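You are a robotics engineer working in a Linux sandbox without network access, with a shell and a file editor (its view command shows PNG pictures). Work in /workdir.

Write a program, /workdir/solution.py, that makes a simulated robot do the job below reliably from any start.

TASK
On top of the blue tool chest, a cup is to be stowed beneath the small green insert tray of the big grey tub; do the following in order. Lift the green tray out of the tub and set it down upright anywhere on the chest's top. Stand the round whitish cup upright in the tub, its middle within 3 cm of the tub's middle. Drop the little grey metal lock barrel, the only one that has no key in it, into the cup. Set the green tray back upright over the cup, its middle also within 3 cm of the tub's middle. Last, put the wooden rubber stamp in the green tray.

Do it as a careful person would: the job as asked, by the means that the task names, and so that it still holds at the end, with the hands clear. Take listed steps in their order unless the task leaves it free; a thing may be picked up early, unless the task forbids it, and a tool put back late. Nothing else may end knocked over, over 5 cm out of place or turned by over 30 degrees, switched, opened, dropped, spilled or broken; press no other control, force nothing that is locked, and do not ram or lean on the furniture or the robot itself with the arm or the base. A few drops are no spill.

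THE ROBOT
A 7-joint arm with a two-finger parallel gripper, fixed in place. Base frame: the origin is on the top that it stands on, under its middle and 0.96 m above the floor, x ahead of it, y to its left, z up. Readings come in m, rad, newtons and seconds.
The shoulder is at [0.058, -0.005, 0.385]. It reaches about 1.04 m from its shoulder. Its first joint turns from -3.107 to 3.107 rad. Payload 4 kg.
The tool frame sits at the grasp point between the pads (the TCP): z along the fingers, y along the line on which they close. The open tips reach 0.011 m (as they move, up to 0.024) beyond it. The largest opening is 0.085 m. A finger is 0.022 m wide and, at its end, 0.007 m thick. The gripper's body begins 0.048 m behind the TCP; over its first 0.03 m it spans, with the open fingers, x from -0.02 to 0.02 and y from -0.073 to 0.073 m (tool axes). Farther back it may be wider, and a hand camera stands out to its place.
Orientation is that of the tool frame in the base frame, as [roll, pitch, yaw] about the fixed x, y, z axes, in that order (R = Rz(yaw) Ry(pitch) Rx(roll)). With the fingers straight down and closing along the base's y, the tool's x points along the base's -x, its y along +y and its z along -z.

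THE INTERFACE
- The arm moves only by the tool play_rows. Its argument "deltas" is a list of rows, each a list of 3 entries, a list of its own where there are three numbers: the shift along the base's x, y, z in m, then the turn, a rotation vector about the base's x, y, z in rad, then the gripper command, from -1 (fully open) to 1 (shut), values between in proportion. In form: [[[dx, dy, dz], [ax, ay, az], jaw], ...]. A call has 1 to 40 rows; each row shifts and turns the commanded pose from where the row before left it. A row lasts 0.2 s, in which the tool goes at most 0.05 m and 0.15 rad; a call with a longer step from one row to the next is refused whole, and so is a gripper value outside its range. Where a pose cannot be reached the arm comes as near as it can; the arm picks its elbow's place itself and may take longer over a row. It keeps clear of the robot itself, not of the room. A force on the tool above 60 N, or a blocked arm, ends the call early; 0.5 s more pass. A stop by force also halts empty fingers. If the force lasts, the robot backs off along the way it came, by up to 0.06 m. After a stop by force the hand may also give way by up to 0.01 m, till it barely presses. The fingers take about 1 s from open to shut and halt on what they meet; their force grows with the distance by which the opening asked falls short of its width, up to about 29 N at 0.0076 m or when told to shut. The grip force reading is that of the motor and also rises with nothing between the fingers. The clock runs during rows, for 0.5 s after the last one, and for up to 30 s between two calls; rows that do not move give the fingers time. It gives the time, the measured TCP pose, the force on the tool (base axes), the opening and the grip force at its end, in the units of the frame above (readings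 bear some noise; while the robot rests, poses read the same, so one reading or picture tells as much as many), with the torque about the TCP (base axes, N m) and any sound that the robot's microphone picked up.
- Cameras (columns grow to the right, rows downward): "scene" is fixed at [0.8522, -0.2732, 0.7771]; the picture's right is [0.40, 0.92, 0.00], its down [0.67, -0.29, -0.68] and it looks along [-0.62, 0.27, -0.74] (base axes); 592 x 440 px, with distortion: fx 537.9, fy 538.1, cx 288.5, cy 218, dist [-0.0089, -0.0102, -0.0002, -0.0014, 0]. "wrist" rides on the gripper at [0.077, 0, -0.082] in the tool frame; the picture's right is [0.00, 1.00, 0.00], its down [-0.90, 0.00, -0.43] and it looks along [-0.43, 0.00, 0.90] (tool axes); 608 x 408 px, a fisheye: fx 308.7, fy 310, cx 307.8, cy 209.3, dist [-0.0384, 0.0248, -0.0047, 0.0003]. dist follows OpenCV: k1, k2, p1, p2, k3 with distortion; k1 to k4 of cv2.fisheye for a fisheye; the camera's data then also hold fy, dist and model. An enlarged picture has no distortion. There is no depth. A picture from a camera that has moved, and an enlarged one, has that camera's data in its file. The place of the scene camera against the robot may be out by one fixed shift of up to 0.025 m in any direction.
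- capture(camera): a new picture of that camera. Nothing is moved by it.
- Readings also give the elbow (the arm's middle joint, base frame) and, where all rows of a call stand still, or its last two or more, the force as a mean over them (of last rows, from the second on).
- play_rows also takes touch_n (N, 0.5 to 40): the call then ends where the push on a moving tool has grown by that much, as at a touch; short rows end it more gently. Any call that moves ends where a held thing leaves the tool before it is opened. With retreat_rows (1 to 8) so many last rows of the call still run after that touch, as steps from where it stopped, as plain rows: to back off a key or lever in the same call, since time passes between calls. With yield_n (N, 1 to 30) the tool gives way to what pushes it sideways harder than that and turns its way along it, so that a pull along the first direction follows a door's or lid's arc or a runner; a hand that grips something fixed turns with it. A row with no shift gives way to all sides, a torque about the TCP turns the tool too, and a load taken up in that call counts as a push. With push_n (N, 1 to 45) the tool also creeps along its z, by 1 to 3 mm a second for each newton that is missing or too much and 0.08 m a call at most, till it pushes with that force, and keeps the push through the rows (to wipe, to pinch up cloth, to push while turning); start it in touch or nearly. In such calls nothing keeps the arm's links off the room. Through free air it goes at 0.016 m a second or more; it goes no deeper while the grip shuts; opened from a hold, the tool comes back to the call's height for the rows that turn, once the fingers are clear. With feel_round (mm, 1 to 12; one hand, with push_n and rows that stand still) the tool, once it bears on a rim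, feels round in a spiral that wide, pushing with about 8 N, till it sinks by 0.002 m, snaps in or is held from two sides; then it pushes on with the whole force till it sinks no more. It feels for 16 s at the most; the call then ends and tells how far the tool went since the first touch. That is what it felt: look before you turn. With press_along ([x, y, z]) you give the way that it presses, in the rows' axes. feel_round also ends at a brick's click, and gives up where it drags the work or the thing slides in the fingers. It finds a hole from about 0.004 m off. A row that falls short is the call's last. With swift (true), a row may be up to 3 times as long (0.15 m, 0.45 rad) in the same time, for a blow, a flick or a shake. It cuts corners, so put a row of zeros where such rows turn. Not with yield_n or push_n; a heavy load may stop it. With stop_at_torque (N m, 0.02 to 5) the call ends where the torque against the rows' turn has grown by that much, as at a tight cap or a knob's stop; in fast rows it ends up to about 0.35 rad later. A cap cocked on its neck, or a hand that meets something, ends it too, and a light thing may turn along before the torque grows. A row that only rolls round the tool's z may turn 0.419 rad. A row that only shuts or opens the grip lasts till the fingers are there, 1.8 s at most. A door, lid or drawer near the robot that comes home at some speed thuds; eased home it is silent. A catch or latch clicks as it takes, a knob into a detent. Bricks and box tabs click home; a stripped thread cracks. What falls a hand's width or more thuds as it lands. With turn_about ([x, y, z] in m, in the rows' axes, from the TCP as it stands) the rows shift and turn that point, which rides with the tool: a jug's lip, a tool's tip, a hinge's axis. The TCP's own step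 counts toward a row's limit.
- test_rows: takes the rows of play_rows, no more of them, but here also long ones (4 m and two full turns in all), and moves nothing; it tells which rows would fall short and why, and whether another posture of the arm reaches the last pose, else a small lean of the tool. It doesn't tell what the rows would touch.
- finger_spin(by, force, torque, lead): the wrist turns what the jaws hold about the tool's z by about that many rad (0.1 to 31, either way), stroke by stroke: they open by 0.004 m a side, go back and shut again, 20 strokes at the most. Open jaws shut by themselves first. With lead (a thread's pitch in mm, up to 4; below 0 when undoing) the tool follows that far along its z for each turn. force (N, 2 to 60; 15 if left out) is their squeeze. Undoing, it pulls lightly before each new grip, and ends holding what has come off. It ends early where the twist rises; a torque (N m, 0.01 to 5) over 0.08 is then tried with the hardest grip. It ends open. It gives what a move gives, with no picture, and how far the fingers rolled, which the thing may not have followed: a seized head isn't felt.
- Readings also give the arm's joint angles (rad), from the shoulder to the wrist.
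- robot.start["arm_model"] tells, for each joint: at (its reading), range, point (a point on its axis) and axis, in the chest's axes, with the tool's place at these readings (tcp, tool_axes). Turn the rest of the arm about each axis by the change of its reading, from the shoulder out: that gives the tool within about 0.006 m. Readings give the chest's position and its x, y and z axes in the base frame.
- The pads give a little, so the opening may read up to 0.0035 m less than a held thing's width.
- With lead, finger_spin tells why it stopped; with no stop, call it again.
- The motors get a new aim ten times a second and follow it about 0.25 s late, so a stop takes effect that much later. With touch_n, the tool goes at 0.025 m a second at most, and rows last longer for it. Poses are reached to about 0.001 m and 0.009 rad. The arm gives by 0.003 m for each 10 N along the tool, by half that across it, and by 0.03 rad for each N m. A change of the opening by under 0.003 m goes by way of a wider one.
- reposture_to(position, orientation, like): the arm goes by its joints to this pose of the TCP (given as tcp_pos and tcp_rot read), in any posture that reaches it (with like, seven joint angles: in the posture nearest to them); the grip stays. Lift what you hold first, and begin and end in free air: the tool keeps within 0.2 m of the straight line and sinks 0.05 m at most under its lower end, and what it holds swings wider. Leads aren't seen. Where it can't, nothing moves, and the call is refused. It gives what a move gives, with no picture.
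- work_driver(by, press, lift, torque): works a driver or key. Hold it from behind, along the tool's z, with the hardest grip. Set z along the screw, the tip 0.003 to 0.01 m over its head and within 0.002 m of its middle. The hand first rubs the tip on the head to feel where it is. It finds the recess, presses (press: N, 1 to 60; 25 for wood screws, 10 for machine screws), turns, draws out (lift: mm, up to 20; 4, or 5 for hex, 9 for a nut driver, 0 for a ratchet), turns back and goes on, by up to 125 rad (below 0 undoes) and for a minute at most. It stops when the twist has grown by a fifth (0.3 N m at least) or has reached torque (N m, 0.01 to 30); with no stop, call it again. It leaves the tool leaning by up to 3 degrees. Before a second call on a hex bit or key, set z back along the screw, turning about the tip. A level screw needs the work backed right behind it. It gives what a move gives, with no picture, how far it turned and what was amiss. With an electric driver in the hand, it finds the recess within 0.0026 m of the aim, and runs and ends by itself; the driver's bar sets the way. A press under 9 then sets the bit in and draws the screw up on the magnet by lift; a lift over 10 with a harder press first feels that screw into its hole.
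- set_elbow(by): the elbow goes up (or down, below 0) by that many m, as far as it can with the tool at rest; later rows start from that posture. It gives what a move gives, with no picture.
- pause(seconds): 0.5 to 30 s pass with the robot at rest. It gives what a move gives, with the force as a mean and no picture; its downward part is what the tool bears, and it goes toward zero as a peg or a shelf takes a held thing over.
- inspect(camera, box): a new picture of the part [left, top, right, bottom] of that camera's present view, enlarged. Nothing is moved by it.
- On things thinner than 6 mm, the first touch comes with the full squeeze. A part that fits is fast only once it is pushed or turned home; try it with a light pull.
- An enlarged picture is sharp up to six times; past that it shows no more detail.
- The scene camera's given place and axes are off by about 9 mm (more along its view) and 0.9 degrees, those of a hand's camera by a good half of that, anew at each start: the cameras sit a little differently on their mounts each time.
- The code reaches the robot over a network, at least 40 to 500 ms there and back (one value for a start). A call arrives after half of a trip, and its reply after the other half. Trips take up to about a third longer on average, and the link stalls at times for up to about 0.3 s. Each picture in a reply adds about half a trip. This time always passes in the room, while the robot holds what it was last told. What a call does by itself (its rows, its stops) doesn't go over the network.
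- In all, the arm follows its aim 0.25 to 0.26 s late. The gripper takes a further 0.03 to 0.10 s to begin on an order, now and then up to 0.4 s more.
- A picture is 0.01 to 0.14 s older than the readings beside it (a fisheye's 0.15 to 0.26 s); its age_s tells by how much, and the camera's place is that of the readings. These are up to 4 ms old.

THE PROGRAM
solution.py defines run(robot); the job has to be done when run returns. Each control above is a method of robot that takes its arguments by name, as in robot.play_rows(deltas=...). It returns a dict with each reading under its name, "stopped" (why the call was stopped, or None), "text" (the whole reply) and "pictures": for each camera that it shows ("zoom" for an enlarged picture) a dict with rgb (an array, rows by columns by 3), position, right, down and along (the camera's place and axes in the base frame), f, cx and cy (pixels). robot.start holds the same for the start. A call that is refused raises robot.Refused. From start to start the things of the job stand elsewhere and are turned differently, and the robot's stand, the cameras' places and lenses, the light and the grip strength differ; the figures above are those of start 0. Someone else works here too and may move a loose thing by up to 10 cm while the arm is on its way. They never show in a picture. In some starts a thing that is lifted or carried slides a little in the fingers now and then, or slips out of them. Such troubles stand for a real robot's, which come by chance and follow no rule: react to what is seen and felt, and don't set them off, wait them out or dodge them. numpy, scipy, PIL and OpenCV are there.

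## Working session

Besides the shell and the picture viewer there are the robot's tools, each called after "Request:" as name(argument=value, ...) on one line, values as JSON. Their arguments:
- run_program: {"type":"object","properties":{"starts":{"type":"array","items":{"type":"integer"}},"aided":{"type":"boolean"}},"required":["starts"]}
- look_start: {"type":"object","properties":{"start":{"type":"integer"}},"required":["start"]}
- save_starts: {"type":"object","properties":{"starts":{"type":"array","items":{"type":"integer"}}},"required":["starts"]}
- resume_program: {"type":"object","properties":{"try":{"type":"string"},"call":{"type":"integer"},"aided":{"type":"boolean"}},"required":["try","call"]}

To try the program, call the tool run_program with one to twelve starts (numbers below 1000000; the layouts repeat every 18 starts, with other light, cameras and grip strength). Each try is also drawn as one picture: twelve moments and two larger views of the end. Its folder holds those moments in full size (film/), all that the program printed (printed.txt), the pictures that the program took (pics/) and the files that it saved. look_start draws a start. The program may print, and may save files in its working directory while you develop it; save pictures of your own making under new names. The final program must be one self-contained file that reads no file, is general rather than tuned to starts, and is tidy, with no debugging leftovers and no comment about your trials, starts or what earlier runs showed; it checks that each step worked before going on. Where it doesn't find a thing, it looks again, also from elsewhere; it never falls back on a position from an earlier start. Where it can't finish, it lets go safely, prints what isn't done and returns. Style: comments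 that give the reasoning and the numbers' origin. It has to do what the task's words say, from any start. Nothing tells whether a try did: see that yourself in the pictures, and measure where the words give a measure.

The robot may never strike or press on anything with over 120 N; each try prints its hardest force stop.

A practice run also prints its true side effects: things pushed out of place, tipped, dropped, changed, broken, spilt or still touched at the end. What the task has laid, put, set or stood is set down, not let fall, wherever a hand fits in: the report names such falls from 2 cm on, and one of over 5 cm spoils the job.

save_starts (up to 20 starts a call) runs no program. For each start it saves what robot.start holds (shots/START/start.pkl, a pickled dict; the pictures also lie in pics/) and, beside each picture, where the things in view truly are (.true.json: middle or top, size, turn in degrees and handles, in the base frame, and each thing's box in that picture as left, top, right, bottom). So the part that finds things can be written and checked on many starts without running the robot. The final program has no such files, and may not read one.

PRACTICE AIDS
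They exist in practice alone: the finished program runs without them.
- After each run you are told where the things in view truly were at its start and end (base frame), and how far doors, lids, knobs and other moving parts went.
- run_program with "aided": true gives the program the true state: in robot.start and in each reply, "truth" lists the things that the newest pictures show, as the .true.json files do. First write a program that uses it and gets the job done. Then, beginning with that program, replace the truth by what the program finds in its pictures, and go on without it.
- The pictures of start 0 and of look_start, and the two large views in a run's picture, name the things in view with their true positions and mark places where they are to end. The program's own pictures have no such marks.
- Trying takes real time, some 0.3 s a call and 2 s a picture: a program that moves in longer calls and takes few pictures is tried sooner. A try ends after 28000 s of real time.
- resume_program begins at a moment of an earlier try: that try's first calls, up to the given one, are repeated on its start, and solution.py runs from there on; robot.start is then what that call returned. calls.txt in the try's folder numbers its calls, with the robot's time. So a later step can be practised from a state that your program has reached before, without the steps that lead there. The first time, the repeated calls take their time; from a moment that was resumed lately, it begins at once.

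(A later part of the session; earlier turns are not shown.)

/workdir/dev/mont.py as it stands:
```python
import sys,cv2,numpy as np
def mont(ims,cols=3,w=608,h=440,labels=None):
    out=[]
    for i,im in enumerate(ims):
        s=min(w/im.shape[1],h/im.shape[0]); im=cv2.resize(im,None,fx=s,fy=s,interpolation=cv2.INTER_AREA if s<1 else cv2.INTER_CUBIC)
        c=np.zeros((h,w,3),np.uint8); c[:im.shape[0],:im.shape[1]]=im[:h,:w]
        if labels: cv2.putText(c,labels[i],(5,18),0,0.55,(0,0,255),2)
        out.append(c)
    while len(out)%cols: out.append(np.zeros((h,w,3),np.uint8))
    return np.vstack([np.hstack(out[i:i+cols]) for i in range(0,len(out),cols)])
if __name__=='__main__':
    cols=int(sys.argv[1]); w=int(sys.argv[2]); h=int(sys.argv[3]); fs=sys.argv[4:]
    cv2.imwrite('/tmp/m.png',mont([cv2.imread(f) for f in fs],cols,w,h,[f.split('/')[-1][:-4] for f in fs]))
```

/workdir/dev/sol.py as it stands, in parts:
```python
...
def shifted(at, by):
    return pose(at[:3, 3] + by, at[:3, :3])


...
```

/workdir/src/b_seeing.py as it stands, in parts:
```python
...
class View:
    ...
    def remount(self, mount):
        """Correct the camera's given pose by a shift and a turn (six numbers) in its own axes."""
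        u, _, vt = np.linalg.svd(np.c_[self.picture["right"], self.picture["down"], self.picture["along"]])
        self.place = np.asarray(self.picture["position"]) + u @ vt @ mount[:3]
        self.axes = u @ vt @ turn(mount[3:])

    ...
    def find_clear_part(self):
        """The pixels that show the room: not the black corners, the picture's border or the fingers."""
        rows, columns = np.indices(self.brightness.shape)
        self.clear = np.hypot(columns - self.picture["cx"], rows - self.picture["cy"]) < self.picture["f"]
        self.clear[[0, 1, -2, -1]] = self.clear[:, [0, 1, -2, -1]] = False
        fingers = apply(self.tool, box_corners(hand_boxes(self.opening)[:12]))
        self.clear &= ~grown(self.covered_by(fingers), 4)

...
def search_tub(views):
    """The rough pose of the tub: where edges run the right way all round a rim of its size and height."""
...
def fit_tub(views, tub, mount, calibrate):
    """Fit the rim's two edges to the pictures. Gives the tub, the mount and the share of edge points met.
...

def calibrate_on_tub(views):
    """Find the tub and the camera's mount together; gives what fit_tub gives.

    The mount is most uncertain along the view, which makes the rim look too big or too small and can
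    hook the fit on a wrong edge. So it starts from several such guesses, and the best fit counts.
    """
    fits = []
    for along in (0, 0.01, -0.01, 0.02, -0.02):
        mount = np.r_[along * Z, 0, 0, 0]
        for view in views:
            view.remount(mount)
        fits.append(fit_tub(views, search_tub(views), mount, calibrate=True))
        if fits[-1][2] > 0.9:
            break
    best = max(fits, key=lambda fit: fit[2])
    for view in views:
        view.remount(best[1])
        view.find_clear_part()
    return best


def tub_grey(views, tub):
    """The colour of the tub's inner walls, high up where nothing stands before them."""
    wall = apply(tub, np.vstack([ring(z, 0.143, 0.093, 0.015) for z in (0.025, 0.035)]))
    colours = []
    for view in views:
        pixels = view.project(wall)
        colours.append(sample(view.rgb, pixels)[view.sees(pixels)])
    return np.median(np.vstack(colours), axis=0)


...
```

```bash
cd /workdir && cat src/c_barrel.py src/d_planning.py src/e_arm.py
```

```text
# ---------------------------------------------------------------- the barrel

BARREL_SEEN = 0.3  # a barrel in plain view scores 0.5 to 1, shade and sheen under 0.15


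def bare_floor(view, holder, places):
    """The pixels in which the holder's floor should show, but for a barrel on it."""
    height, outline, mouth = FLOORS[holder]
    at = places[holder]
    bare = view.on_mat if holder == "chest" else view.clear & view.filled([apply(at, ring(*mouth))])
    bare = bare & view.filled([apply(at, ring(height + BARREL_RADIUS, *outline))])
    for name in ("tray", "cup", "stamp"):
        if name != holder and name in places and SHAPES[name].highest(places[name]) > at[2, 3] + height + 0.01:
            bare &= ~grown(view.covered_by([apply(places[name], hull) for hull in SHAPES[name].hulls]), 5)
    return ~grown(~bare, 1)


def barrel_signal(view, holder):
    """What sets the metal off from each floor, scaled so that a barrel stands out by about 1.

    It is brighter than the mat, bluer than tub and cup, and without the green that the tray keeps
    even where it shines.
    """
    if holder == "chest":
        return view.brightness / 0.8
    return -np.minimum(view.greenness, 0.15) / 0.15 if holder == "tray" else -view.warmth / 0.13


def spot_barrel(view, holder, places):
    """The most barrel-like patch on one floor, redrawn from above at 1 mm a pixel: its pose and a score."""
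    height, outline, _ = FLOORS[holder]
    rim = apply(places[holder], ring(height + BARREL_RADIUS, *outline))
    (x, y, _), (end_x, end_y, _) = rim.min(axis=0), rim.max(axis=0)
    layers = np.dstack([barrel_signal(view, holder), bare_floor(view, holder, places)])
    signal, bare = cv2.split(view.top_map(layers, rim[0, 2], np.arange(x, end_x, 0.001), np.arange(y, end_y, 0.001))[0])
    bare = bare > 0.99
    # Closing fills the barrel's dark slots; the opening, with a disc wider than the barrel, leaves the floor.
    signal = cv2.morphologyEx(cv2.GaussianBlur(signal, (0, 0), 1), cv2.MORPH_CLOSE, np.ones((3, 3)))
    disc = cv2.getStructuringElement(cv2.MORPH_ELLIPSE, (25, 25))
    floor = cv2.dilate(np.where(bare, cv2.erode(np.where(bare, signal, 99), disc), -99), disc)
    rise = np.where(bare, signal - floor, 0)
    best = (None, 0.0)
    for limit in (0.4, 0.6):
        count, labels = cv2.connectedComponents((rise > limit).astype(np.uint8))
        for label in 1 + np.flatnonzero(np.bincount(labels.ravel())[1:] > 120):
            cells = np.argwhere(labels == label)[:, ::-1]
            variances, axes = np.linalg.eigh(np.cov(cells.T))
            width, length = np.sqrt(12 * variances)  # of a rectangle with these variances, in mm
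            fill = min(1, len(cells) / (width * length))
            score = min(1, rise[labels == label].mean()) * fill * np.exp(-((length - 31) / 12) ** 2 - ((width - 13) / 7) ** 2)
            if score > best[1]:
                lying = turn(np.arctan2(axes[1, 1], axes[0, 1]) * Z) @ turn(np.pi / 2 * Y)
                best = (pose([*(cells.mean(axis=0) / 1000 + [x, y]), rim[0, 2]], lying), score)
    return best


# ---------------------------------------------------------------- reach and routes

SHOULDER = np.array([0.058, -0.005])
WRIST_TO_TCP = 0.3095
NEAREST_WRIST = 0.26  # the elbow's limit keeps the wrist this far from the shoulder (from the arm's model)
MOST_SPIN = 2.2  # leaves the last joint (3.05 either way) enough in hand for a leaning tool
DOWN = turn(np.pi * X)


def arm_terms(tool):
    """A tool pose as the wrist's distance and bearing from the shoulder, the hand's spin, and its lean (x, y)."""
    along = tool[:3, 2]
    wrist = (tool[:3, 3] - WRIST_TO_TCP * along)[:2] - SHOULDER
    lean = np.cross(-Z, along)
    lean = lean * np.arccos(np.clip(-along[2], -1, 1)) / max(np.linalg.norm(lean), 1e-9)
    bearing = np.arctan2(wrist[1], wrist[0])
    return np.array([np.linalg.norm(wrist), bearing, wrap(yaw_of(turn(-lean) @ tool[:3, :3]) - bearing), *lean[:2]])


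def tool_from(terms, height):
    distance, bearing, spin = terms[:3]
    axes = turn([*terms[3:], 0]) @ turn((bearing + spin) * Z) @ DOWN
    wrist = SHOULDER + distance * np.array([np.cos(bearing), np.sin(bearing)])
    return pose([*(wrist + WRIST_TO_TCP * axes[:2, 2]), height], axes)


def lean_of(tool):
    return np.pi - tilt_of(tool)


def backed_off(tool, by):
    return shifted(tool, -by * tool[:3, 2])


def hover_over(tool):
    """Back along the fingers till their tips are above the tub's rim, and by 6 cm at the least."""
    return backed_off(tool, np.clip(0.15 - tool[2, 3], 0.06, 0.125))


def in_reach(tool):
    return lean_of(tool) < 1.1 and all(terms[0] > NEAREST_WRIST and abs(terms[2]) < MOST_SPIN
                                       for terms in (arm_terms(tool), arm_terms(hover_over(tool))))


def skyline(points):
    """A top map of the highest point within 15 mm, which covers all errors of seeing and of following."""
    heights = np.zeros((len(MAP_Y), len(MAP_X)), np.float32)
    np.maximum.at(heights, map_cells(points), points[:, 2])
    return cv2.dilate(heights, cv2.getStructuringElement(cv2.MORPH_ELLIPSE, (13, 13)))


def map_cells(points):
    return tuple(np.clip(np.round((points[:, k] - axis[0]) / MAP_STEP).astype(int), 0, len(axis) - 1)
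                 for k, axis in ((1, MAP_Y), (0, MAP_X)))


def route(start, goal, body, heights):
    """Tool poses from over the start to over the goal that keep a body (tool frame) above the heights.

    The wrist swings round the shoulder, so all stays in reach. The way climbs and sinks at 45 degrees
    and goes no higher than it must: whatever slips from the fingers then has the least way to fall.
    """
    first, last = arm_terms(start), arm_terms(goal)
    count = 2 + int(max(gap_xy(start, goal) / 0.01, np.linalg.norm((last - first)[1:]) / 0.06))
    tools = [tool_from(terms, 0) for terms in np.linspace(first, last, count)]
    needed = np.array([np.max(heights[map_cells(points)] - points[:, 2]) for points in (apply(at, body) for at in tools)])
    needed = np.maximum(needed, np.linspace(start[2, 3], goal[2, 3], count))
    # Ten millimetres a step also bounds the climb where the tool only turns.
    steps = np.abs(np.arange(count)[:, None] - np.arange(count))
    return [shifted(at, z * Z) for at, z in zip(tools, np.max(needed - 0.01 * steps, axis=1))]


# ---------------------------------------------------------------- grips

# `tool` is the pose to close in; `held` is the tool's pose in the thing's frame once it hangs in the fingers.
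Grip = namedtuple("Grip", "tool held opening width cost")
TRAY_FLARE = 0.12  # the pads stand the tray's flared wall along themselves, which tips it by this much


def pinches(name):
    """Ways to hold a thing, in its own frame.

    Each gives the point between the pads, the closing axis, the fingers' direction, how far the tips go
    past the point, the opening to come with, the width between the pads, and a cost.
    """
    if name == "tray":
        # A short wall leaves the knuckles room in the tub; the tips stop 3 mm above the tray's floor.
        for out, side, (swing, slide) in itertools.product(
                (X, Y), (1, -1), [*itertools.product((0, 0.25, -0.25, 0.5, -0.5), (0, 0.02, -0.02))]):
            wall, past = (0.0665 if out is X else 0.0465), 0.013 - 0.016 * abs(swing)
            yield (side * wall * out + slide * np.cross(Z, out) + 0.0025 * Z, side * out, turn(swing * out) @ -Z,
                   past, 0.03, 0.003, 2 * abs(swing) + 15 * abs(slide) + 0.3 * (out is Y))
    elif name == "cup":
        # With 81 mm it is too wide for the jaws. Coming in aslant is what lets a fallen cup be stood up.
        for angle, swing in itertools.product(np.arange(24) * np.pi / 12, (0, 0.3, -0.3, 0.7, -0.7, 0.85, -0.85)):
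            out, deep = turn(angle * Z) @ X, abs(swing) < 0.5
            yield (0.0388 * out + (0.015 if deep else 0.021) * Z, out, turn(swing * out) @ -Z,
                   0.015 if deep else 0.01, 0.03 if deep else 0.04, 0.0055, 2 * abs(swing))
    elif name == "stamp":
        for angle, swing in itertools.product(np.arange(12) * np.pi / 12, (0, 0.3, -0.3, 0.6, -0.6)):
            across = turn(angle * Z) @ Y
            yield 0.024 * Z, across, turn(swing * across) @ -Z, 0.024, 0.055, 0.03, 2 * abs(swing) + 0.2 * np.sin(angle)
        # A fallen stamp is taken by the neck, close to its heavy block, or else by the knob.
        for angle, swing, (z, width, cost) in itertools.product(
                np.arange(24) * np.pi / 12, (0, 0.3, -0.3), ((0.0, 0.016, 0.3), (0.024, 0.03, 0.8))):
            across = turn(angle * Z) @ Y
            yield z * Z, across, turn(swing * across) @ np.cross(across, Z), 0.012, width + 0.026, width, cost + abs(swing)
    else:
        # Its frame has x pointing down. The tips go to 1.5 mm above the floor that it lies on.
        # Beside a wall it is taken askew (it turns in line as the fingers close) or by its ends.
        for (angle, shift, opening, width), swing in itertools.product(
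                ((0, 0, 0.032, 0.014), (0, 0, 0.024, 0.014), (0.5, 0, 0.045, 0.014), (-0.5, 0, 0.045, 0.014),
                 (1.57, 0, 0.052, 0.033), (1.57, 0.008, 0.052, 0.033), (1.57, -0.008, 0.052, 0.033)),
                (0, 0.2, -0.2, 0.4, -0.4)):
            across, past = turn(angle * X) @ Y, (0.0055 - 0.011 * np.sin(abs(swing))) / np.cos(swing)
            yield (shift * Y, across, turn(swing * across) @ X, past, opening, width,
                   3 * abs(swing) + abs(angle) + 40 * abs(opening - 0.032) + 30 * abs(shift))


def grips(name, at):
    """All grips on the thing at that pose that the arm can reach, the cheapest first."""
    found = []
    for point, closing, along, past, opening, width, cost in pinches(name):
        for sign, flare in itertools.product((1, -1), (TRAY_FLARE, 0) if name == "tray" else (0,)):
            axes = np.c_[np.cross(sign * closing, along), sign * closing, along]
            # The tray is gripped along its wall where there is room for that lean, and else straight down.
            tool, held = (pose(point, turn(lean * np.cross(Z, closing)) @ axes) @ pose((past - tip_reach(width)) * Z)
                          for lean in (flare, TRAY_FLARE * (name == "tray")))
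            tool = at @ tool
            if in_reach(tool):
                found.append(Grip(tool, held, opening, width, cost + lean_of(tool) + 0.1 * abs(arm_terms(tool)[2])
                                  + 0.3 * (name == "tray" and not flare)))
    return sorted(found, key=lambda grip: grip.cost)


def tightness(tool, openings, points):
    """A cost for lack of room round the hand: none from 12 mm on, endless under 3 mm (the error of seeing)."""
    room = min(room_for_hand(tool, opening, points) for opening in openings)
    return np.inf if room < 0.003 else max(0, 0.012 - room) / 0.006


def plans(name, at, goals, others, failed):
    """Workable pairs of a grip and a goal, the best first. `goals(grip)` lists poses for the thing, with costs."""
    own, queue, ticket = apply(at, SHAPES[name].skin), [], itertools.count()
    for grip in grips(name, at):
        while queue and queue[0][0] <= grip.cost:
            yield heapq.heappop(queue)[2:]
        if room_for_hand(grip.tool, grip.opening, own) < 0.002:
            continue
        cost = grip.cost + tightness(grip.tool, (grip.opening, grip.width), others)
        cost += sum(np.linalg.norm((grip.tool - tool)[:3] * [0.05, 0.05, 0.05, 1]) < 0.015 for tool in failed)
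        if np.isfinite(cost):
            extra, goal = best_goal(name, grip, goals, others)
            if goal is not None:
                heapq.heappush(queue, (cost + extra, next(ticket), grip, goal))
    for entry in sorted(queue):
        yield entry[2:]


def best_goal(name, grip, goals, others):
    spin, best = arm_terms(grip.tool)[2], (np.inf, None)
    options = [(cost + 0.1 * abs(arm_terms(goal @ grip.held)[2] - spin), goal)
               for goal, cost in goals(grip) if in_reach(goal @ grip.held)]
    for cost, goal in sorted(options, key=lambda option: option[0]):
        if cost >= best[0]:
            break
        cost += tightness(goal @ grip.held, (release_opening(name, grip),), others)
        if cost < best[0]:
            best = (cost, goal)
    return best


def release_opening(name, grip):
    """In the cup there is room for only 5 mm a side."""
    return grip.width + 0.01 if name == "barrel" else grip.opening


def free_spots(name, attitudes, near, chest, others):
    """Poses on the bare mat, with costs: 4 cm all round leaves the fingers room, and nearer is better."""
    taken = np.ones((len(MAP_Y), len(MAP_X)), np.uint8)
    taken[map_cells(others)] = 0
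    taken[outside_by(within(chest, np.stack([*np.meshgrid(MAP_X, MAP_Y, [0])], axis=-1)), *CHEST_HALF, 0.001)[..., 0] > 0] = 0
    free = cv2.distanceTransform(taken, cv2.DIST_L2, 5) * MAP_STEP
    places = np.stack(np.meshgrid(MAP_X[::4], MAP_Y[::4], [0]), axis=-1).reshape(-1, 3)
    places = places[(free[map_cells(places)] > 0.02) & (np.linalg.norm(places[:, :2] - SHOULDER, axis=1) > NEAREST_WRIST)]
    spots = []
    for axes, cost in attitudes:
        body = SHAPES[name].skin[::9] @ axes.T
        room = free[map_cells((places[:, None] + body).reshape(-1, 3))].reshape(len(places), len(body)).min(axis=1)
        costs = cost + np.maximum(0, 0.04 - room) / 0.015 + 2 * np.linalg.norm(places[:, :2] - near[:2], axis=1)
        costs[room < 0.008] = np.inf
        for _ in range(3):  # a few that lie apart, since the hand may not fit or reach at the first
            if np.isfinite(costs.min(initial=np.inf)):
                place = places[costs.argmin()]
                spots.append((pose(place - SHAPES[name].lowest(pose(axes=axes)) * Z, axes), costs.min()))
                costs[np.linalg.norm(places - place, axis=1) < 0.04] = np.inf
    return spots


# ---------------------------------------------------------------- the arm

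class Trouble(Exception):
    """A step did not go as planned. The next round looks afresh."""


class Slipped(Trouble):
    """The thing is no longer in the fingers."""


class Stuck(Exception):
    """The job cannot be finished."""


class Arm:
    EMPTY = 0.0012  # shut on nothing the opening reads 0; the thinnest wall, the tray's, reads 0.0026

    def __init__(self, robot):
        self.robot, self.reading = robot, robot.start
        self.opening, self.holding = FULL_OPENING, False

    @property
    def tool(self):
        return pose(self.reading["tcp_pos"], Rotation.from_euler("xyz", self.reading["tcp_rot"]).as_matrix())

    def rows(self, tools, step, swing):
        """Rows from the measured pose on, so that errors of following never add up."""
        rows = []
        for start, end in zip([self.tool] + tools, tools):
            shift, spin = end[:3, 3] - start[:3, 3], turn_vector(end[:3, :3] @ start[:3, :3].T)
            count = int(np.ceil(max(np.linalg.norm(shift) / step, np.linalg.norm(spin) / swing, 1e-9)))
            rows += [[(shift / count).tolist(), (spin / count).tolist(), 1 - 2 * self.opening / FULL_OPENING]] * count
        return rows

    def play(self, rows, **stops):
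        """Play the rows; gives whether a force or a block has ended them early."""
        for first in range(0, len(rows), 40):
            self.reading = self.robot.play_rows(deltas=rows[first:first + 40], **stops)
            if self.holding and self.reading["width"] < self.EMPTY or "left the tool" in (self.reading["stopped"] or ""):
                self.holding = False
                raise Slipped("it slipped from the fingers")
            if self.reading["stopped"]:
                return True
        return False

    def rest(self, count):
        return self.play(self.rows([self.tool], 1, 1) * count)

    def move(self, tools):
        """Go through free air. Two rows of rest at the end let the arm, and so the next picture, catch up."""
        rows = self.rows(tools, 0.03, 0.14)
        if self.play(rows + [[[0, 0, 0], [0, 0, 0], rows[0][2]]] * 2):
            raise Trouble("the arm met something on its way")
        if np.linalg.norm((self.tool - tools[-1])[:3, 3]) > 0.01:
            raise Trouble("the arm fell short")

    def feel(self, tool):
        """Go at 2 cm a second till a push of 3 N (the readings' noise is 0.5 N); gives whether there was one."""
        rows = self.rows([tool], 0.004, 0.05)
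        return self.play(rows + [[[0, 0, 0], [0, 0, 0], rows[0][2]]] * 2, touch_n=3)

    def set_fingers(self, opening):
        """Seven rows cover the fingers' second of travel and their delay of up to 0.4 s."""
        self.opening, self.holding = opening, False
        self.rest(7)

    def can_follow(self, tools):
        rows = self.rows(tools, 1, 1.5)
        return "would fall short" not in self.robot.test_rows(deltas=rows)["text"]
```

```bash
cd /workdir && cat src/f_job.py; cat dev/hook.py dev/build.py dev/mc.py dev/summ.py dev/moves.py
```

```text
# ---------------------------------------------------------------- looking round

def camera_over(place, heading, height):
    """The upright tool pose that puts the hand camera (77 mm out along the tool's x) over a place."""
    return pose([*place[:2], height], turn(heading * Z) @ DOWN) @ pose(-0.077 * X)


class Workplace:
    """What is known of the chest's top, and the ways of finding it out and getting about over it."""

    def __init__(self, arm):
        self.arm = arm
        self.mount, self.grey = np.zeros(6), None
        self.places = {}  # the last known pose of each thing, also while it is hidden
        self.found = set()  # the things whose places the last look round has confirmed
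        self.barrel_holder = None

    def points_of(self, but=()):
        """Surface points of all that the hand or a carried thing has to keep clear of."""
        shapes = dict(SHAPES, tub=TUB)
        return np.vstack(STAND_PARTS + [apply(at, LIP if name == "chest" else shapes[name].skin)
                                        for name, at in self.places.items() if name not in but])

    def travel(self, tool, opening):
        """Take the empty hand there with its tips above the tub's height, wherever things may have got to."""
        self.arm.opening = opening
        heights = np.maximum(skyline(self.points_of()), TUB_HEIGHT) + 0.015
        tools = route(self.arm.tool, tool, hand_skin(opening), heights)
        self.arm.move(tools[:-1:2] + [tools[-1], tool])

    def look(self):
        picture = self.arm.robot.capture(camera="wrist")["pictures"]["wrist"]
        view = View(picture, self.arm.tool, self.arm.reading["width"], self.mount)
        view.find_clear_part()
        return view

    def look_from(self, tool):
        self.travel(tool, FULL_OPENING)  # wide open, the fingers hide the least
        return self.look()

    def sort_pixels(self, views):
        for view in views:
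            view.find_hues(self.grey)
            view.sort_pixels(self.places["tub"], self.places["chest"])

    def lookouts(self):
        """Two places that show the tub's inside and the mat beside it, then four more to look again from.

        The camera looks 25 degrees back under the hand and sees only 13 degrees the other way, so it
        stands near the far edge of what it is to show.
        """
        tub, chest = self.places["tub"], self.places["chest"]
        across = chest[:3, 1] * np.sign(chest[:3, 1] @ (chest - tub)[:3, 3])
        heading, ahead = np.arctan2(across[1], across[0]), chest[:3, 0]
        side = chest[:3, 3] + ahead * (ahead @ (tub - chest)[:3, 3]) + across * (CHEST_HALF[1] - 0.04)
        lookouts = [camera_over(tub[:3, 3] - 0.05 * across, heading + np.pi, 0.28), camera_over(side, heading, 0.28),
                    camera_over(tub[:3, 3] + 0.1 * ahead, yaw_of(chest), 0.25),
                    camera_over(side + 0.12 * ahead - 0.07 * across, yaw_of(chest), 0.25)]
        cup = self.places.get("cup", tub)
        return lookouts + [camera_over(cup[:3, 3] + 0.02 * across, heading, 0.2),
                           camera_over(side - 0.1 * ahead, heading, 0.22)]

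    def get_bearings(self):
        """Find tub and chest, calibrate the camera on the tub, and take stock."""
        # From 0.4 m up the camera covers some 0.5 m by 0.8 m, so these sweep the space before the robot.
        for place in ((0.5, 0), (0.5, 0.15), (0.5, -0.25), (0.4, 0.3), (0.7, 0)):
            views = [self.look_from(camera_over(place, 0, 0.32))]
            if self.settle_on_tub(views) > TUB_SEEN - 0.15:
                views += [self.look_from(tool) for tool in self.lookouts()[2::-1]]
                if self.settle_on_tub(views) > TUB_SEEN:
                    return self.look_round(views)
            self.places.clear()
        raise Stuck("the tub was not found")

    def settle_on_tub(self, views):
        tub, self.mount, quality = calibrate_on_tub(views)
        if quality > 0:
            self.grey = tub_grey(views, tub)
            for view in views:
                view.find_hues(self.grey)
            self.places.update(tub=tub, chest=search_chest(views))
        return quality

    def look_round(self, views=None):
        """Find everything anew; while a thing is missing or has tumbled, look from more places."""
        views = views or [self.look_from(tool) for tool in
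                          sorted(self.lookouts()[:2], key=lambda tool: gap_xy(tool, self.arm.tool))]
        self.take_stock(views)
        for first in (2, 4):
            tumbled = any(not stands(self.places[name]) for name in self.found - {"barrel"})
            if len(self.found) < len(SHAPES) or (tumbled and first == 2):
                views += [self.look_from(tool) for tool in self.lookouts()[first:first + 2]]
                self.take_stock(views)

    def take_stock(self, views):
        tub, _, quality = fit_tub(views, self.places["tub"], self.mount, calibrate=False)
        if quality < TUB_SEEN:
            moved, _, better = fit_tub(views, search_tub(views), self.mount, calibrate=False)
            tub = moved if better > quality else tub
        self.places["tub"] = tub
        self.sort_pixels(views)
        # What the tray was put over cannot be seen; that the tray still rests at its height vouches for it.
        vouched = self.found & {"cup", "barrel"} if self.barrel_holder == "cup" else self.found & {"cup"}
        self.found = set()
        self.find("tray", views)
        if self.tray_on_cup():
            self.found |= vouched
        for name in ("cup", "stamp"):
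            if name not in self.found:
                self.find(name, views)
        if "barrel" not in self.found:
            self.find_barrel(views)

    def find(self, name, views):
        at, quality = refit_thing(name, views, self.places[name]) if stands(self.places.get(name)) else (None, 0.0)
        if quality < SURE_FIT:
            at, quality = max((at, quality), search_thing(name, views, self.places), key=lambda fit: fit[1])
        if quality > FAIR_FIT:
            self.places[name] = at
            self.found.add(name)

    def find_barrel(self, views):
        holders = ["chest", "tub"] + [name for name in ("tray", "cup") if name in self.found and stands(self.places[name])]
        at, score, holder = max(((*spot_barrel(view, holder, self.places), holder)
                                 for view in views for holder in holders), key=lambda spot: spot[1])
        if score > BARREL_SEEN:
            self.places["barrel"], self.barrel_holder = at, holder
            self.found.add("barrel")

    def check_on(self, name):
        """Look at a thing from where the hand is now; gives how far it is from where it was thought to be."""
        view, before = self.look(), self.places[name]
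        self.sort_pixels([view])
        if name == "barrel":
            at, score = spot_barrel(view, self.barrel_holder, self.places)
            there = score > BARREL_SEEN
        else:
            at, quality = refit_thing(name, [view], before)
            there = quality > FAIR_FIT
        if not there:
            raise Trouble("it is no longer where it was seen")
        self.places[name] = at
        return cKDTree(apply(before, SHAPES[name].corners)).query(apply(at, SHAPES[name].corners))[0].max()

    def rests_at(self, name, height):
        return name in self.found and abs(SHAPES[name].lowest(self.places[name]) - height) < 0.004

    def tray_on_cup(self):
        cup, tray = self.places.get("cup"), self.places.get("tray")
        return (stands(cup) and stands(tray) and self.rests_at("tray", SHAPES["cup"].highest(cup))
                and gap_xy(cup, tray) < CUP_RADIUS)

    def in_tray(self, name):
        if not {name, "tray"} <= self.found:
            return False
        local = np.linalg.inv(self.places["tray"]) @ self.places[name]
        return lies_over(self.places[name][:3, 3], "tray", self.places) and abs(SHAPES[name].lowest(local) - FLOORS["tray"][0]) < 0.012


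# ---------------------------------------------------------------- the job

class Job:
    SLIDE = 0.025  # a thing can sink this far in the fingers and still be held
    # The task allows 3 cm; what is left over covers the 4 mm that the camera may be out, several times.
    CUP_OFF, TRAY_OFF = 0.015, 0.02

    def __init__(self, robot):
        self.arm = Arm(robot)
        self.place = Workplace(self.arm)
        self.set_down = set()  # the things that the hand has last let go of standing on something
        self.failed = {name: [] for name in SHAPES}  # grips that came to nothing

    # ------------------------------------------------------------ what holds

    def tray_parked(self):
        return "tray" in self.set_down and self.place.rests_at("tray", 0) and stands(self.place.places["tray"])

    def centred(self, name, allowed):
        places = self.place.places
        return name in self.set_down and stands(places[name]) and gap_xy(places[name], places["tub"]) < allowed

    def cup_stowed(self):
        return self.place.rests_at("cup", FLOOR) and self.centred("cup", self.CUP_OFF)

    def barrel_in_cup(self):
        return "barrel" in self.place.found and self.place.barrel_holder == "cup"

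    def tray_covers(self):
        return self.place.tray_on_cup() and self.centred("tray", self.TRAY_OFF)

    def stamp_stowed(self):
        return "stamp" in self.set_down and self.place.in_tray("stamp")

    def steps_left(self):
        """The steps from the first that does not hold on, each as its words, its thing and its goals."""
        steps = [("set the tray down on the chest", "tray", self.aside),
                 ("stand the cup in the tub", "cup", self.into_tub),
                 ("drop the barrel into the cup", "barrel", self.into_cup),
                 ("set the tray over the cup", "tray", self.onto_cup),
                 ("put the stamp in the tray", "stamp", self.into_tray)]
        holds = [self.tray_parked() or (self.cup_stowed() and self.barrel_in_cup()),
                 self.cup_stowed(), self.barrel_in_cup(), self.tray_covers(), self.stamp_stowed(), False]
        return steps[holds.index(False):]

    # ------------------------------------------------------------ goals: each gives a function of the grip

    def turned(self, axes, count):
        return [turn((yaw_of(self.place.places["tub"]) + 2 * np.pi * k / count) * Z) @ axes for k in range(count)]

    def aside(self, name):
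        """On the bare mat: upright, or if no grip allows that, as it lies, for a better grip next time."""
        at = self.place.places[name]
        attitudes = [] if name == "barrel" else [(axes, 0) for axes in self.turned(np.eye(3), 4 if name == "tray" else 12)]
        if name != "tray" and not stands(at):
            attitudes += [(axes, 3) for axes in self.turned(at[:3, :3], 8)]
        spots = free_spots(name, attitudes, at[:3, 3], self.place.places["chest"], self.place.points_of(but=[name]))
        return lambda grip: spots

    def into_tub(self, name):
        middle = [*self.place.places["tub"][:2, 3], FLOOR + SHAPES[name].height / 2]
        return lambda grip: [(pose(middle, axes), 0) for axes in self.turned(np.eye(3), 24)]

    def into_cup(self, name):
        """Fingers straight down, as deep in the cup as they fit, so that the barrel cannot bounce out."""
        middle = self.place.places["cup"][:2, 3]
        tools = [(pose([*middle, z], axes), 50 * z) for axes in self.turned(DOWN, 8) for z in np.arange(0.045, 0.07, 0.004)]
        return lambda grip: [(tool @ np.linalg.inv(grip.held), cost) for tool, cost in tools]

    def onto_cup(self, name):
        cup = self.place.places["cup"]
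        middle = [*cup[:2, 3], SHAPES["cup"].highest(cup) + SHAPES[name].height / 2]
        return lambda grip: [(pose(middle, axes), 0) for axes in self.turned(np.eye(3), 2)]

    def into_tray(self, name):
        """Over the cup, where it cannot tip the tray. A stamp that has fallen over is laid in lengthwise."""
        places, at = self.place.places, self.place.places[name]
        if stands(at):
            attitudes = self.turned(np.eye(3), 12)
        else:
            attitudes = self.turned(turn(-np.arctan2(at[1, 2], at[0, 2]) * Z) @ at[:3, :3], 2)
        floor = [*(places["tray"][:2, 3] + places["cup"][:2, 3]) / 2, SHAPES["tray"].lowest(places["tray"]) + FLOOR]
        return lambda grip: [(pose(floor - SHAPES[name].lowest(pose(axes=axes)) * Z, axes), 0) for axes in attitudes]

    # ------------------------------------------------------------ moving one thing

    def plan(self, name, goals):
        """The best grip and goal that the arm's own model also finds in reach, or None."""
        options = plans(name, self.place.places[name], goals(name), self.place.points_of(but=[name]), self.failed[name])
        for grip, goal in itertools.islice(options, 12):
            stops = [self.arm.tool, hover_over(grip.tool), grip.tool, goal @ grip.held]
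            tools = [tool_from(terms, z) for start, end in zip(stops, stops[1:]) for terms, z in
                     zip(np.linspace(arm_terms(start), arm_terms(end), 9)[1:], np.linspace(start[2, 3], end[2, 3], 9)[1:])]
            if self.arm.can_follow(tools):
                return grip, goal
        return None

    def approach(self, name, goals, planned):
        """Bring the open fingers round the thing, looking at it on the way. Gives the grip and the goal."""
        for _ in range(4):
            grip, goal = planned
            self.place.travel(hover_over(grip.tool), grip.opening)
            if self.place.check_on(name) < 0.004:
                break
            planned = self.plan(name, goals)
            if planned is None:
                raise Trouble("no grip fits where it is now")
        else:
            raise Trouble("it does not keep still")
        # The first stage ends with the tips a finger's breadth short of the thing.
        ahead = within(grip.tool, apply(self.place.places[name], SHAPES[name].skin))[:, 2].min()
        short = min(tip_reach(grip.opening) + 0.012 - ahead, np.linalg.norm((self.arm.tool - grip.tool)[:3, 3]))
        if self.arm.feel(backed_off(grip.tool, short)):
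            raise Trouble("the hand touched something on its way down")
        if self.place.check_on(name) > 0.006:
            raise Trouble("it has been moved")
        if self.arm.feel(grip.tool) and np.linalg.norm((self.arm.tool - grip.tool)[:3, 3]) > 0.004:
            self.failed[name].append(grip.tool)
            raise Trouble("the fingers touched something before they were round it")
        return grip, goal

    def close_on(self, name, grip):
        self.arm.set_fingers(0)
        width = self.arm.reading["width"]
        if width < Arm.EMPTY or abs(width - grip.width) > 0.009:
            self.arm.set_fingers(grip.opening)
            self.failed[name].append(grip.tool)
            raise Trouble(f"the fingers closed to {width * 1000:.0f} mm, not {grip.width * 1000:.0f} mm")
        self.arm.holding = True
        self.set_down.discard(name)

    def lift_off(self, name, grip):
        """Raise it by a centimetre, and out from under the tub's lip if it stands that close."""
        tub, points = self.place.places["tub"], apply(self.place.places[name], SHAPES[name].skin)
        beside = outside_by(within(tub, points), *TUB_RIM)
        away = np.zeros(3)
        if self.place.rests_at(name, 0) and beside.min() < 0.006 and not lies_over(points.mean(axis=0), "tub", self.place.places):
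            nearest = points[beside.argmin()]
            outward = [outside_by(within(tub, nearest + 1e-4 * axis), *TUB_RIM) - beside.min() for axis in (X, Y, Z)]
            away = np.array(outward) / 1e-4 * (0.006 - beside.min())
        return shifted(grip.tool, away + 0.01 * Z)

    def deliver(self, name, grip, start, goal, falls):
        """Carry the thing over the goal and lower it. Gives whether it has arrived there."""
        tool = goal @ grip.held
        load = within(grip.held, SHAPES[name].skin[::5])
        heights = skyline(self.place.points_of(but=[name])) + 0.01
        # The load is reckoned as if it had already slid as far down as it can.
        tools = route(start, tool, np.vstack([hand_skin(grip.width), load + self.SLIDE * Z]), heights)
        self.arm.move([start] + tools[:-1:2] + tools[-1:])
        if falls:
            return not self.arm.feel(tool) or self.arm.tool[2, 3] < tool[2, 3] + 0.01
        return self.arm.feel(shifted(tool, -0.012 * Z)) and self.arm.tool[2, 3] < tool[2, 3] + self.SLIDE + 0.005

    def move_thing(self, name, goals, planned):
        grip, goal = self.approach(name, goals, planned)
        self.close_on(name, grip)
        origin, opening = self.place.places[name], release_opening(name, grip)
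        arrived = self.deliver(name, grip, self.lift_off(name, grip), goal, falls=goals == self.into_cup)
        if not arrived:
            goal = grip.tool @ np.linalg.inv(grip.held)
            self.deliver(name, grip, shifted(self.arm.tool, 0.01 * Z), goal, falls=False)
        self.arm.set_fingers(opening)
        self.place.places[name] = goal if arrived else origin
        if not arrived:
            raise Trouble("its place was not as it had looked, so it was put back")
        self.set_down.add(name)
        self.arm.move([hover_over(self.arm.tool)])

    def withdraw(self):
        """Whatever went wrong: lower what is held till it rests, let go, and draw the fingers out."""
        try:
            if self.arm.holding:
                self.arm.feel(shifted(self.arm.tool, -self.arm.tool[2, 3] * Z))
                self.arm.set_fingers(min(FULL_OPENING, self.arm.reading["width"] + 0.02))
        except Slipped:
            pass
        self.arm.play(self.arm.rows([hover_over(self.arm.tool)], 0.015, 0.1))

    # ------------------------------------------------------------ one round

    def in_the_way(self, name, goal):
        """The things that lie in the tray when that is to be moved, or that take up the goal."""
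        others = self.place.found - {name} - ({"barrel"} if self.barrel_in_cup() else set())
        body = apply(goal, SHAPES[name].skin)
        for other in sorted(others):
            points = apply(self.place.places[other], SHAPES[other].skin)
            above = points[points[:, 2] > body[:, 2].min() + 0.006]
            if name == "tray" and self.place.in_tray(other) or np.any(cKDTree(body[:, :2]).query(above[:, :2])[0] < 0.005) and name in ("tray", "cup"):
                yield other

    def work_on(self, name, goals):
        """Do the step; where it cannot be done as things lie, move something so that it can."""
        places = self.place.places
        if name not in self.place.found:
            raise Trouble("it is nowhere to be seen")
        planned = self.plan(name, goals)
        if planned:
            obstacles = list(self.in_the_way(name, planned[1]))
            if not obstacles:
                return self.move_thing(name, goals, planned)
        else:
            obstacles = [name] + sorted((other for other in self.place.found - {name}
                                         if gap_xy(places[other], places[name]) < 0.12),
                                        key=lambda other: gap_xy(places[other], places[name]))
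        for other in obstacles:
            planned = self.plan(other, self.aside)
            if planned:
                return self.move_thing(other, self.aside, planned)
        raise Trouble("no grip has room")

    def carry_out(self):
        self.place.get_bearings()
        attempts = Counter()
        while self.steps_left():
            words, name, goals = self.steps_left()[0]
            attempts[words] += 1
            if attempts[words] > 6:
                raise Stuck(f"six attempts to {words} have failed")
            print(f"Step: {words}.")
            try:
                self.work_on(name, goals)
            except Trouble as trouble:
                print(f"The {name}: {trouble}.")
                self.withdraw()
            self.place.look_round()


def run(robot):
    job = Job(robot)
    try:
        job.carry_out()
        print("Done: the cup with the barrel is under the tray, and the stamp is in the tray.")
    except (Stuck, Trouble, robot.Refused) as reason:
        job.withdraw()
        print(f"Stopped: {reason}. Not done: {'; '.join(words for words, _, _ in job.steps_left())}.")


# ======== development hook (never in the final program)
import pickle as _pk, time as _t, traceback as _tb, builtins as _b
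FAULTS = None
_F = open('log.txt', 'w'); _LOG = []; _N = {'parts tray': 'tray', 'spare pot': 'cup', 'torn-seal barrel': 'barrel', 'rubber stamp': 'stamp', 'key tote': 'tub'}
_TRUE = {}
def dlog(*a): _F.write(' '.join(map(str, a)) + '\n'); _F.flush()
def print(*a):
    dlog('PRINT', *a)
    if not str(a[0]).startswith('Step'): _b.print(*a)
def _fmt(at): return f"{np.round(at[:3,3],3).tolist()} yaw {np.degrees(yaw_of(at)):.0f} tilt {np.degrees(tilt_of(at)):.0f}"
def _err(n, at):
    t = _TRUE.get(n)
    return '' if not t else f" ERR {np.round((at[:3,3]-t['centre'])*1000).astype(int).tolist()} true tilt {t['tilt']}"
class _Proxy:
    def __init__(s, r): s._r = r; s.start = r.start; s.Refused = r.Refused; s.n = 0
    def _note(s, x):
        for t in x.get('truth', []):
            if t['name'] in _N and 'centre' in t: _TRUE[_N[t['name']]] = t
    def play_rows(s, **k):
        x = s._r.play_rows(**k); s.n += 1; s.last = {a: b for a, b in x.items() if a not in ('truth', 'pictures', 'text')}
        dlog(f"  [{s.n}] t{x['time']} rows {len(k['deltas'])}{' T' if 'touch_n' in k else ''} tcp {x['tcp_pos']} {x['tcp_rot']} w {x['width']} F {x['contact_force']}", x['stopped'] or '', x.get('heard', ''))
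        return x
    def test_rows(s, **k):
        x = s._r.test_rows(**k); s.n += 1
        if 'fall short' in x['text']: dlog('  TEST', x['text'][:300])
        return x
    def capture(s, **k):
        x = s._r.capture(**k); s.n += 1; s._note(x)
        _LOG.append(dict(tag='', pic=x['pictures']['wrist'], truth=x.get('truth', []), last=s.last)); dlog(f'  [{s.n}] picture {len(_LOG)-1}')
        return x
def _wrap(cls, name, after):
    f = getattr(cls, name)
    def g(self, *a, **k):
        t0 = _t.process_time(); r = f(self, *a, **k); after(self, r, _t.process_time() - t0, *a); return r
    setattr(cls, name, g)
def _stock(s, r, dt, views):
    _LOG[-1].update(stock=len(views), places=dict(s.places), found=set(s.found), mount=s.mount, grey=s.grey)
    dlog(f'STOCK {len(views)} views {dt:.1f}s found', sorted(s.found), s.barrel_holder)
    for n, at in s.places.items():
        if n != 'chest': dlog('     ', n, _fmt(at), _err(n, at))
_wrap(Workplace, 'take_stock', _stock)
_wrap(Workplace, 'get_bearings', lambda s, r, dt: dlog('MOUNT', np.round(s.mount, 4), 'chest', _fmt(s.places['chest'])))
_wrap(Workplace, 'check_on', lambda s, r, dt, n: dlog(f'CHECK {n} moved {r*1000:.1f}', _fmt(s.places[n]), _err(n, s.places[n])))
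_wrap(Job, 'plan', lambda s, r, dt, n, g: dlog(f'PLAN {n} {g.__name__} {dt:.1f}s', r and f"grip {_fmt(r[0].tool)} open {r[0].opening} cost {r[0].cost:.2f} goal {_fmt(r[1])} tool {_fmt(r[1] @ r[0].held)}"))
def _trace(name):
    f = globals()[name]
    def g(*a, **k):
        r = f(*a, **k)
        if name != 'spot_barrel' or r[1] > 0.1: dlog(f"    {name} {a[0] if isinstance(a[0], str) else a[1] if name == 'spot_barrel' else ''} q {r[-1]:.2f}")
        return r
    globals()[name] = g
for _n in ('refit_thing', 'search_thing', 'spot_barrel', 'fit_tub'): _trace(_n)
_run = run
def run(robot):
    p = _Proxy(robot)
    if FAULTS: _inject(p)
    try: _run(p)
    except Exception: print(_tb.format_exc()); raise
    finally: _pk.dump(_LOG, open('log.pkl', 'wb'))
import glob,sys
s=''.join(open(f).read() for f in sorted(glob.glob('/workdir/src/*.py')))
open('/workdir/dev/sol.py','w').write(s)
if len(sys.argv)>1:
    if sys.argv[1]!='final': s+=open('/workdir/dev/hook.py').read().replace('FAULTS = None','FAULTS = '+sys.argv[1])
    open('/workdir/solution.py','w').write(s)
import sys; sys.path.insert(0,'dev')
from t1 import *
rng=np.random.default_rng(int(sys.argv[1])); bad=0
for d in sorted(glob.glob('runs/010_*'))[int(sys.argv[1])%2::2]:
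    L=pickle.load(open(d+'/log.pkl','rb')); true=L[3]['mount']; c=truth(L[0],'tub'); c=np.array(c.get('centre',c.get('top')))
    out=[]
    for k in range(4):
        m=rng.normal(0,1,6)*[0.005,0.005,0.011,0.009,0.009,0.009]; V=[]
        for e in L[:4]:
            v=mk(e,true); A=v.axes@turn(m[3:]).T
            p=dict(e['pic'],position=v.place-A@m[:3],right=A[:,0],down=A[:,1],along=A[:,2]); V.append(mk(dict(e,pic=p),np.zeros(6)))
        t1,m1,q1=calibrate_on_tub(V[:1]); t,m2,q=calibrate_on_tub(V)
        out.append(f"{q1:.2f}/{q:.2f}/{np.linalg.norm(t[:2,3]-c[:2])*1000:.0f}"+(f" m={np.round(m*1000)}" if min(q,q1)<0.8 else ''))
    print(d[5:],out,flush=True)
import sys,glob,re,numpy as np,collections
Q=collections.defaultdict(list)
for d in sorted(glob.glob('runs/%s_*'%sys.argv[1]),key=lambda d:int(d.split('start')[1])):
    T=open(d+'/log.txt').read().split('\n')
    errs=[max(abs(int(v)) for v in re.search(r'ERR \[(.*?)\]',l).group(1).split(',')) for l in T if l.startswith('CHECK') and 'ERR' in l]
    stock=[int(l.split()[1]) for l in T if l.startswith('STOCK')]
    for i,l in enumerate(T):
        m=re.match(r'\s+(refit_thing|spot_barrel|search_thing) (\w+) q (.*)',l)
        if m: Q[(m[1],m[2],'check' if T[i+1].startswith('CHECK') else 'stock')].append((float(m[3]),d[5:],i+1))
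    cal=[l.split()[-1] for l in T if 'fit_tub' in l][:6]
    print(d[5:],'cal',' '.join(cal),'views',stock,'check err',max(errs,default=None),'moved',[l.split()[1]+l.split()[3] for l in T if l.startswith('CHECK') and float(l.split()[3])>6],'tests',sum('TEST' in l for l in T),'thud',sum('thud' in l for l in T))
if len(sys.argv)>2:
  for k in sorted(Q):
    a=sorted(Q[k]); print(k,len(a),'med',a[len(a)//2][0],a[:3])
import glob,pickle,numpy as np,sys
for d in sorted(glob.glob('runs/%s_*'%sys.argv[1])):
    L=pickle.load(open(d+'/log.pkl','rb')); P={}; out=[]
    for i,e in enumerate(L):
        for t in e['truth']:
            if 'centre' in t and t['name'] in('parts tray','spare pot','torn-seal barrel','rubber stamp','key tote'):
                n=t['name'].split()[-1]; c=np.array(t['centre'])
                if n in P and np.linalg.norm(c-P[n])>0.004: out.append(f"{n}@{i}")
                P[n]=c
    print(d[5:],' '.join(out))
```

```bash
cd /workdir && python3 - <<'EOF'
import re
p='src/b_seeing.py'; s=open(p).read()
a=s.index('def calibrate_on_tub(views):'); b=s.index('def tub_grey(views, tub):')
new='''def best_calibration(views, guesses):
    """Fit tub and mount from one first guess after the other, till nearly the whole rim is met.

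    A guess that is out by more than the rim's width (8 mm) can hook the fit on a wrong edge.
    """
    fits = []
    for tub, mount in guesses:
        for view in views:
            view.remount(mount)
        fits.append(fit_tub(views, search_tub(views) if tub is None else tub, mount, calibrate=True))
        if fits[-1][2] > 0.9:
            break
    best = max(fits, key=lambda fit: fit[2])
    for view in views:
        view.remount(best[1])
        view.find_clear_part()
    return best


def calibrate_height(view):
    """In one view, the rim's size and shape tell the camera's height and lean."""
    return best_calibration([view], [(None, np.r_[along * Z, 0, 0, 0]) for along in (0, 0.01, -0.01, 0.02, -0.02)])


def calibrate_sideways(views, tub, mount):
    """What the first view leaves open is a level shift of camera and tub together; the others settle it."""
    shifts = sorted(itertools.product(np.arange(-3, 4) * 0.007, repeat=2), key=np.linalg.norm)
    return best_calibration(views, [(shifted(tub, [*shift, 0]), mount + np.r_[shift @ views[0].axes[:2], 0, 0, 0])
                                    for shift in np.array(shifts)])


'''
s=s[:a]+new+s[b:]
open(p,'w').write(s)
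EOF
python3 dev/build.py
sed -i 's/t1,m1,q1=calibrate_on_tub(V\[:1\]); t,m2,q=calibrate_on_tub(V)/t0=time.time(); t1,m1,q1=calibrate_height(V[0]); t,m2,q=calibrate_sideways(V,t1,m1)/; s/^rng=/import time\nrng=/; s/\*1000:.0f}"+/*1000:.0f}({time.time()-t0:.0f}s)"+/' dev/mc.py
cat dev/t1.py; (python3 dev/mc.py 0 > /tmp/mc0.txt & python3 dev/mc.py 1 > /tmp/mc1.txt; wait); cat /tmp/mc0.txt /tmp/mc1.txt
```

```text
import sys,pickle,glob,time; sys.path.insert(0,'dev')
from sol import *
from mont import mont
N={'tray':'parts tray','cup':'spare pot','barrel':'torn-seal barrel','stamp':'rubber stamp','tub':'key tote','chest':'tool chest top'}
def truth(e,n):
    t=[t for t in e['truth'] if t['name']==N[n]]
    return t[0] if t else None
def mk(e,mount):
    l=e['last']; v=View(e['pic'],pose(l['tcp_pos'],Rotation.from_euler('xyz',l['tcp_rot']).as_matrix()),l['width'],mount); v.find_clear_part(); return v
def setup(d):
    L=pickle.load(open(d+'/log.pkl','rb'))
    V=[mk(e,np.zeros(6)) for e in L[:3]]
    t0=time.time(); tub=search_tub(V[1:2]); t1=time.time()
    r=tub.copy()
    tub,mount,q=fit_tub(V,tub,np.zeros(6),True)
    grey=tub_grey(V,tub)
    for v in V: v.find_clear_part(); v.find_hues(grey)
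    t2=time.time(); chest=search_chest(V); t3=time.time()
    t=truth(L[0],'tub'); c=np.array(t.get('centre',t.get('top')))
    print(d[5:],'rough',np.round((r[:2,3]-c[:2])*1000),'tub',np.round((tub[:2,3]-c[:2])*1000,1),round(np.degrees(yaw_of(tub)),1),'q',round(q,2),'mount',np.round(mount[:3]*1000,1),np.round(np.degrees(mount[3:]),2),'chest',np.round((chest[:2,3]-(c[:2]+[-0.165,-0.10]))*1000),round(np.degrees(yaw_of(chest)),1),'t %.1f %.1f %.1f'%(t1-t0,t2-t1,t3-t2))
    return tub,mount,grey,chest
if __name__=='__main__':
    S={d:setup(d) for d in sorted(glob.glob('runs/00[56]_*'))}
    pickle.dump(S,open('dev/setups.pkl','wb'))
010_start10 ['0.87/0.95/1(4s)', '0.87/0.93/1(4s)', '0.87/0.93/1(4s)', '0.87/0.96/1(4s)']
010_start12 ['0.99/0.97/1(1s)', '0.98/0.97/1(1s)', '1.00/0.97/1(1s)', '0.97/0.97/1(1s)']
010_start2 ['0.95/0.97/1(1s)', '0.98/0.98/1(1s)', '0.99/1.00/1(2s)', '0.95/0.97/1(1s)']
010_start4 ['0.98/0.99/2(2s)', '0.96/0.98/2(1s)', '0.98/0.97/2(1s)', '0.95/0.98/2(1s)']
010_start6 ['0.98/0.97/1(1s)', '0.99/0.99/1(1s)', '0.94/0.94/1(1s)', '0.99/0.99/1(2s)']
010_start8 ['0.86/0.95/2(5s)', '0.86/0.91/2(5s)', '0.85/0.95/2(5s)', '0.86/0.91/2(5s)']
010_start11 ['0.93/0.97/1(1s)', '0.93/0.97/1(1s)', '0.92/0.95/1(1s)', '0.94/0.97/1(1s)']
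010_start13 ['0.97/0.95/1(1s)', '1.00/0.96/1(1s)', '1.00/0.98/1(1s)', '1.00/0.98/1(1s)']
010_start3 ['0.87/0.95/1(4s)', '0.89/0.94/1(4s)', '0.87/0.94/1(4s)', '0.87/0.93/1(4s)']
010_start5 ['1.00/0.97/1(1s)', '1.00/0.99/1(1s)', '0.97/0.97/1(1s)', '0.99/0.97/1(1s)']
010_start7 ['0.98/0.97/0(1s)', '1.00/0.99/0(1s)', '0.99/0.98/0(1s)', '1.00/0.98/0(1s)']
010_start9 ['1.00/0.97/1(3s)', '0.96/0.97/1(1s)', '1.00/0.99/1(1s)', '1.00/0.98/2(1s)']
```

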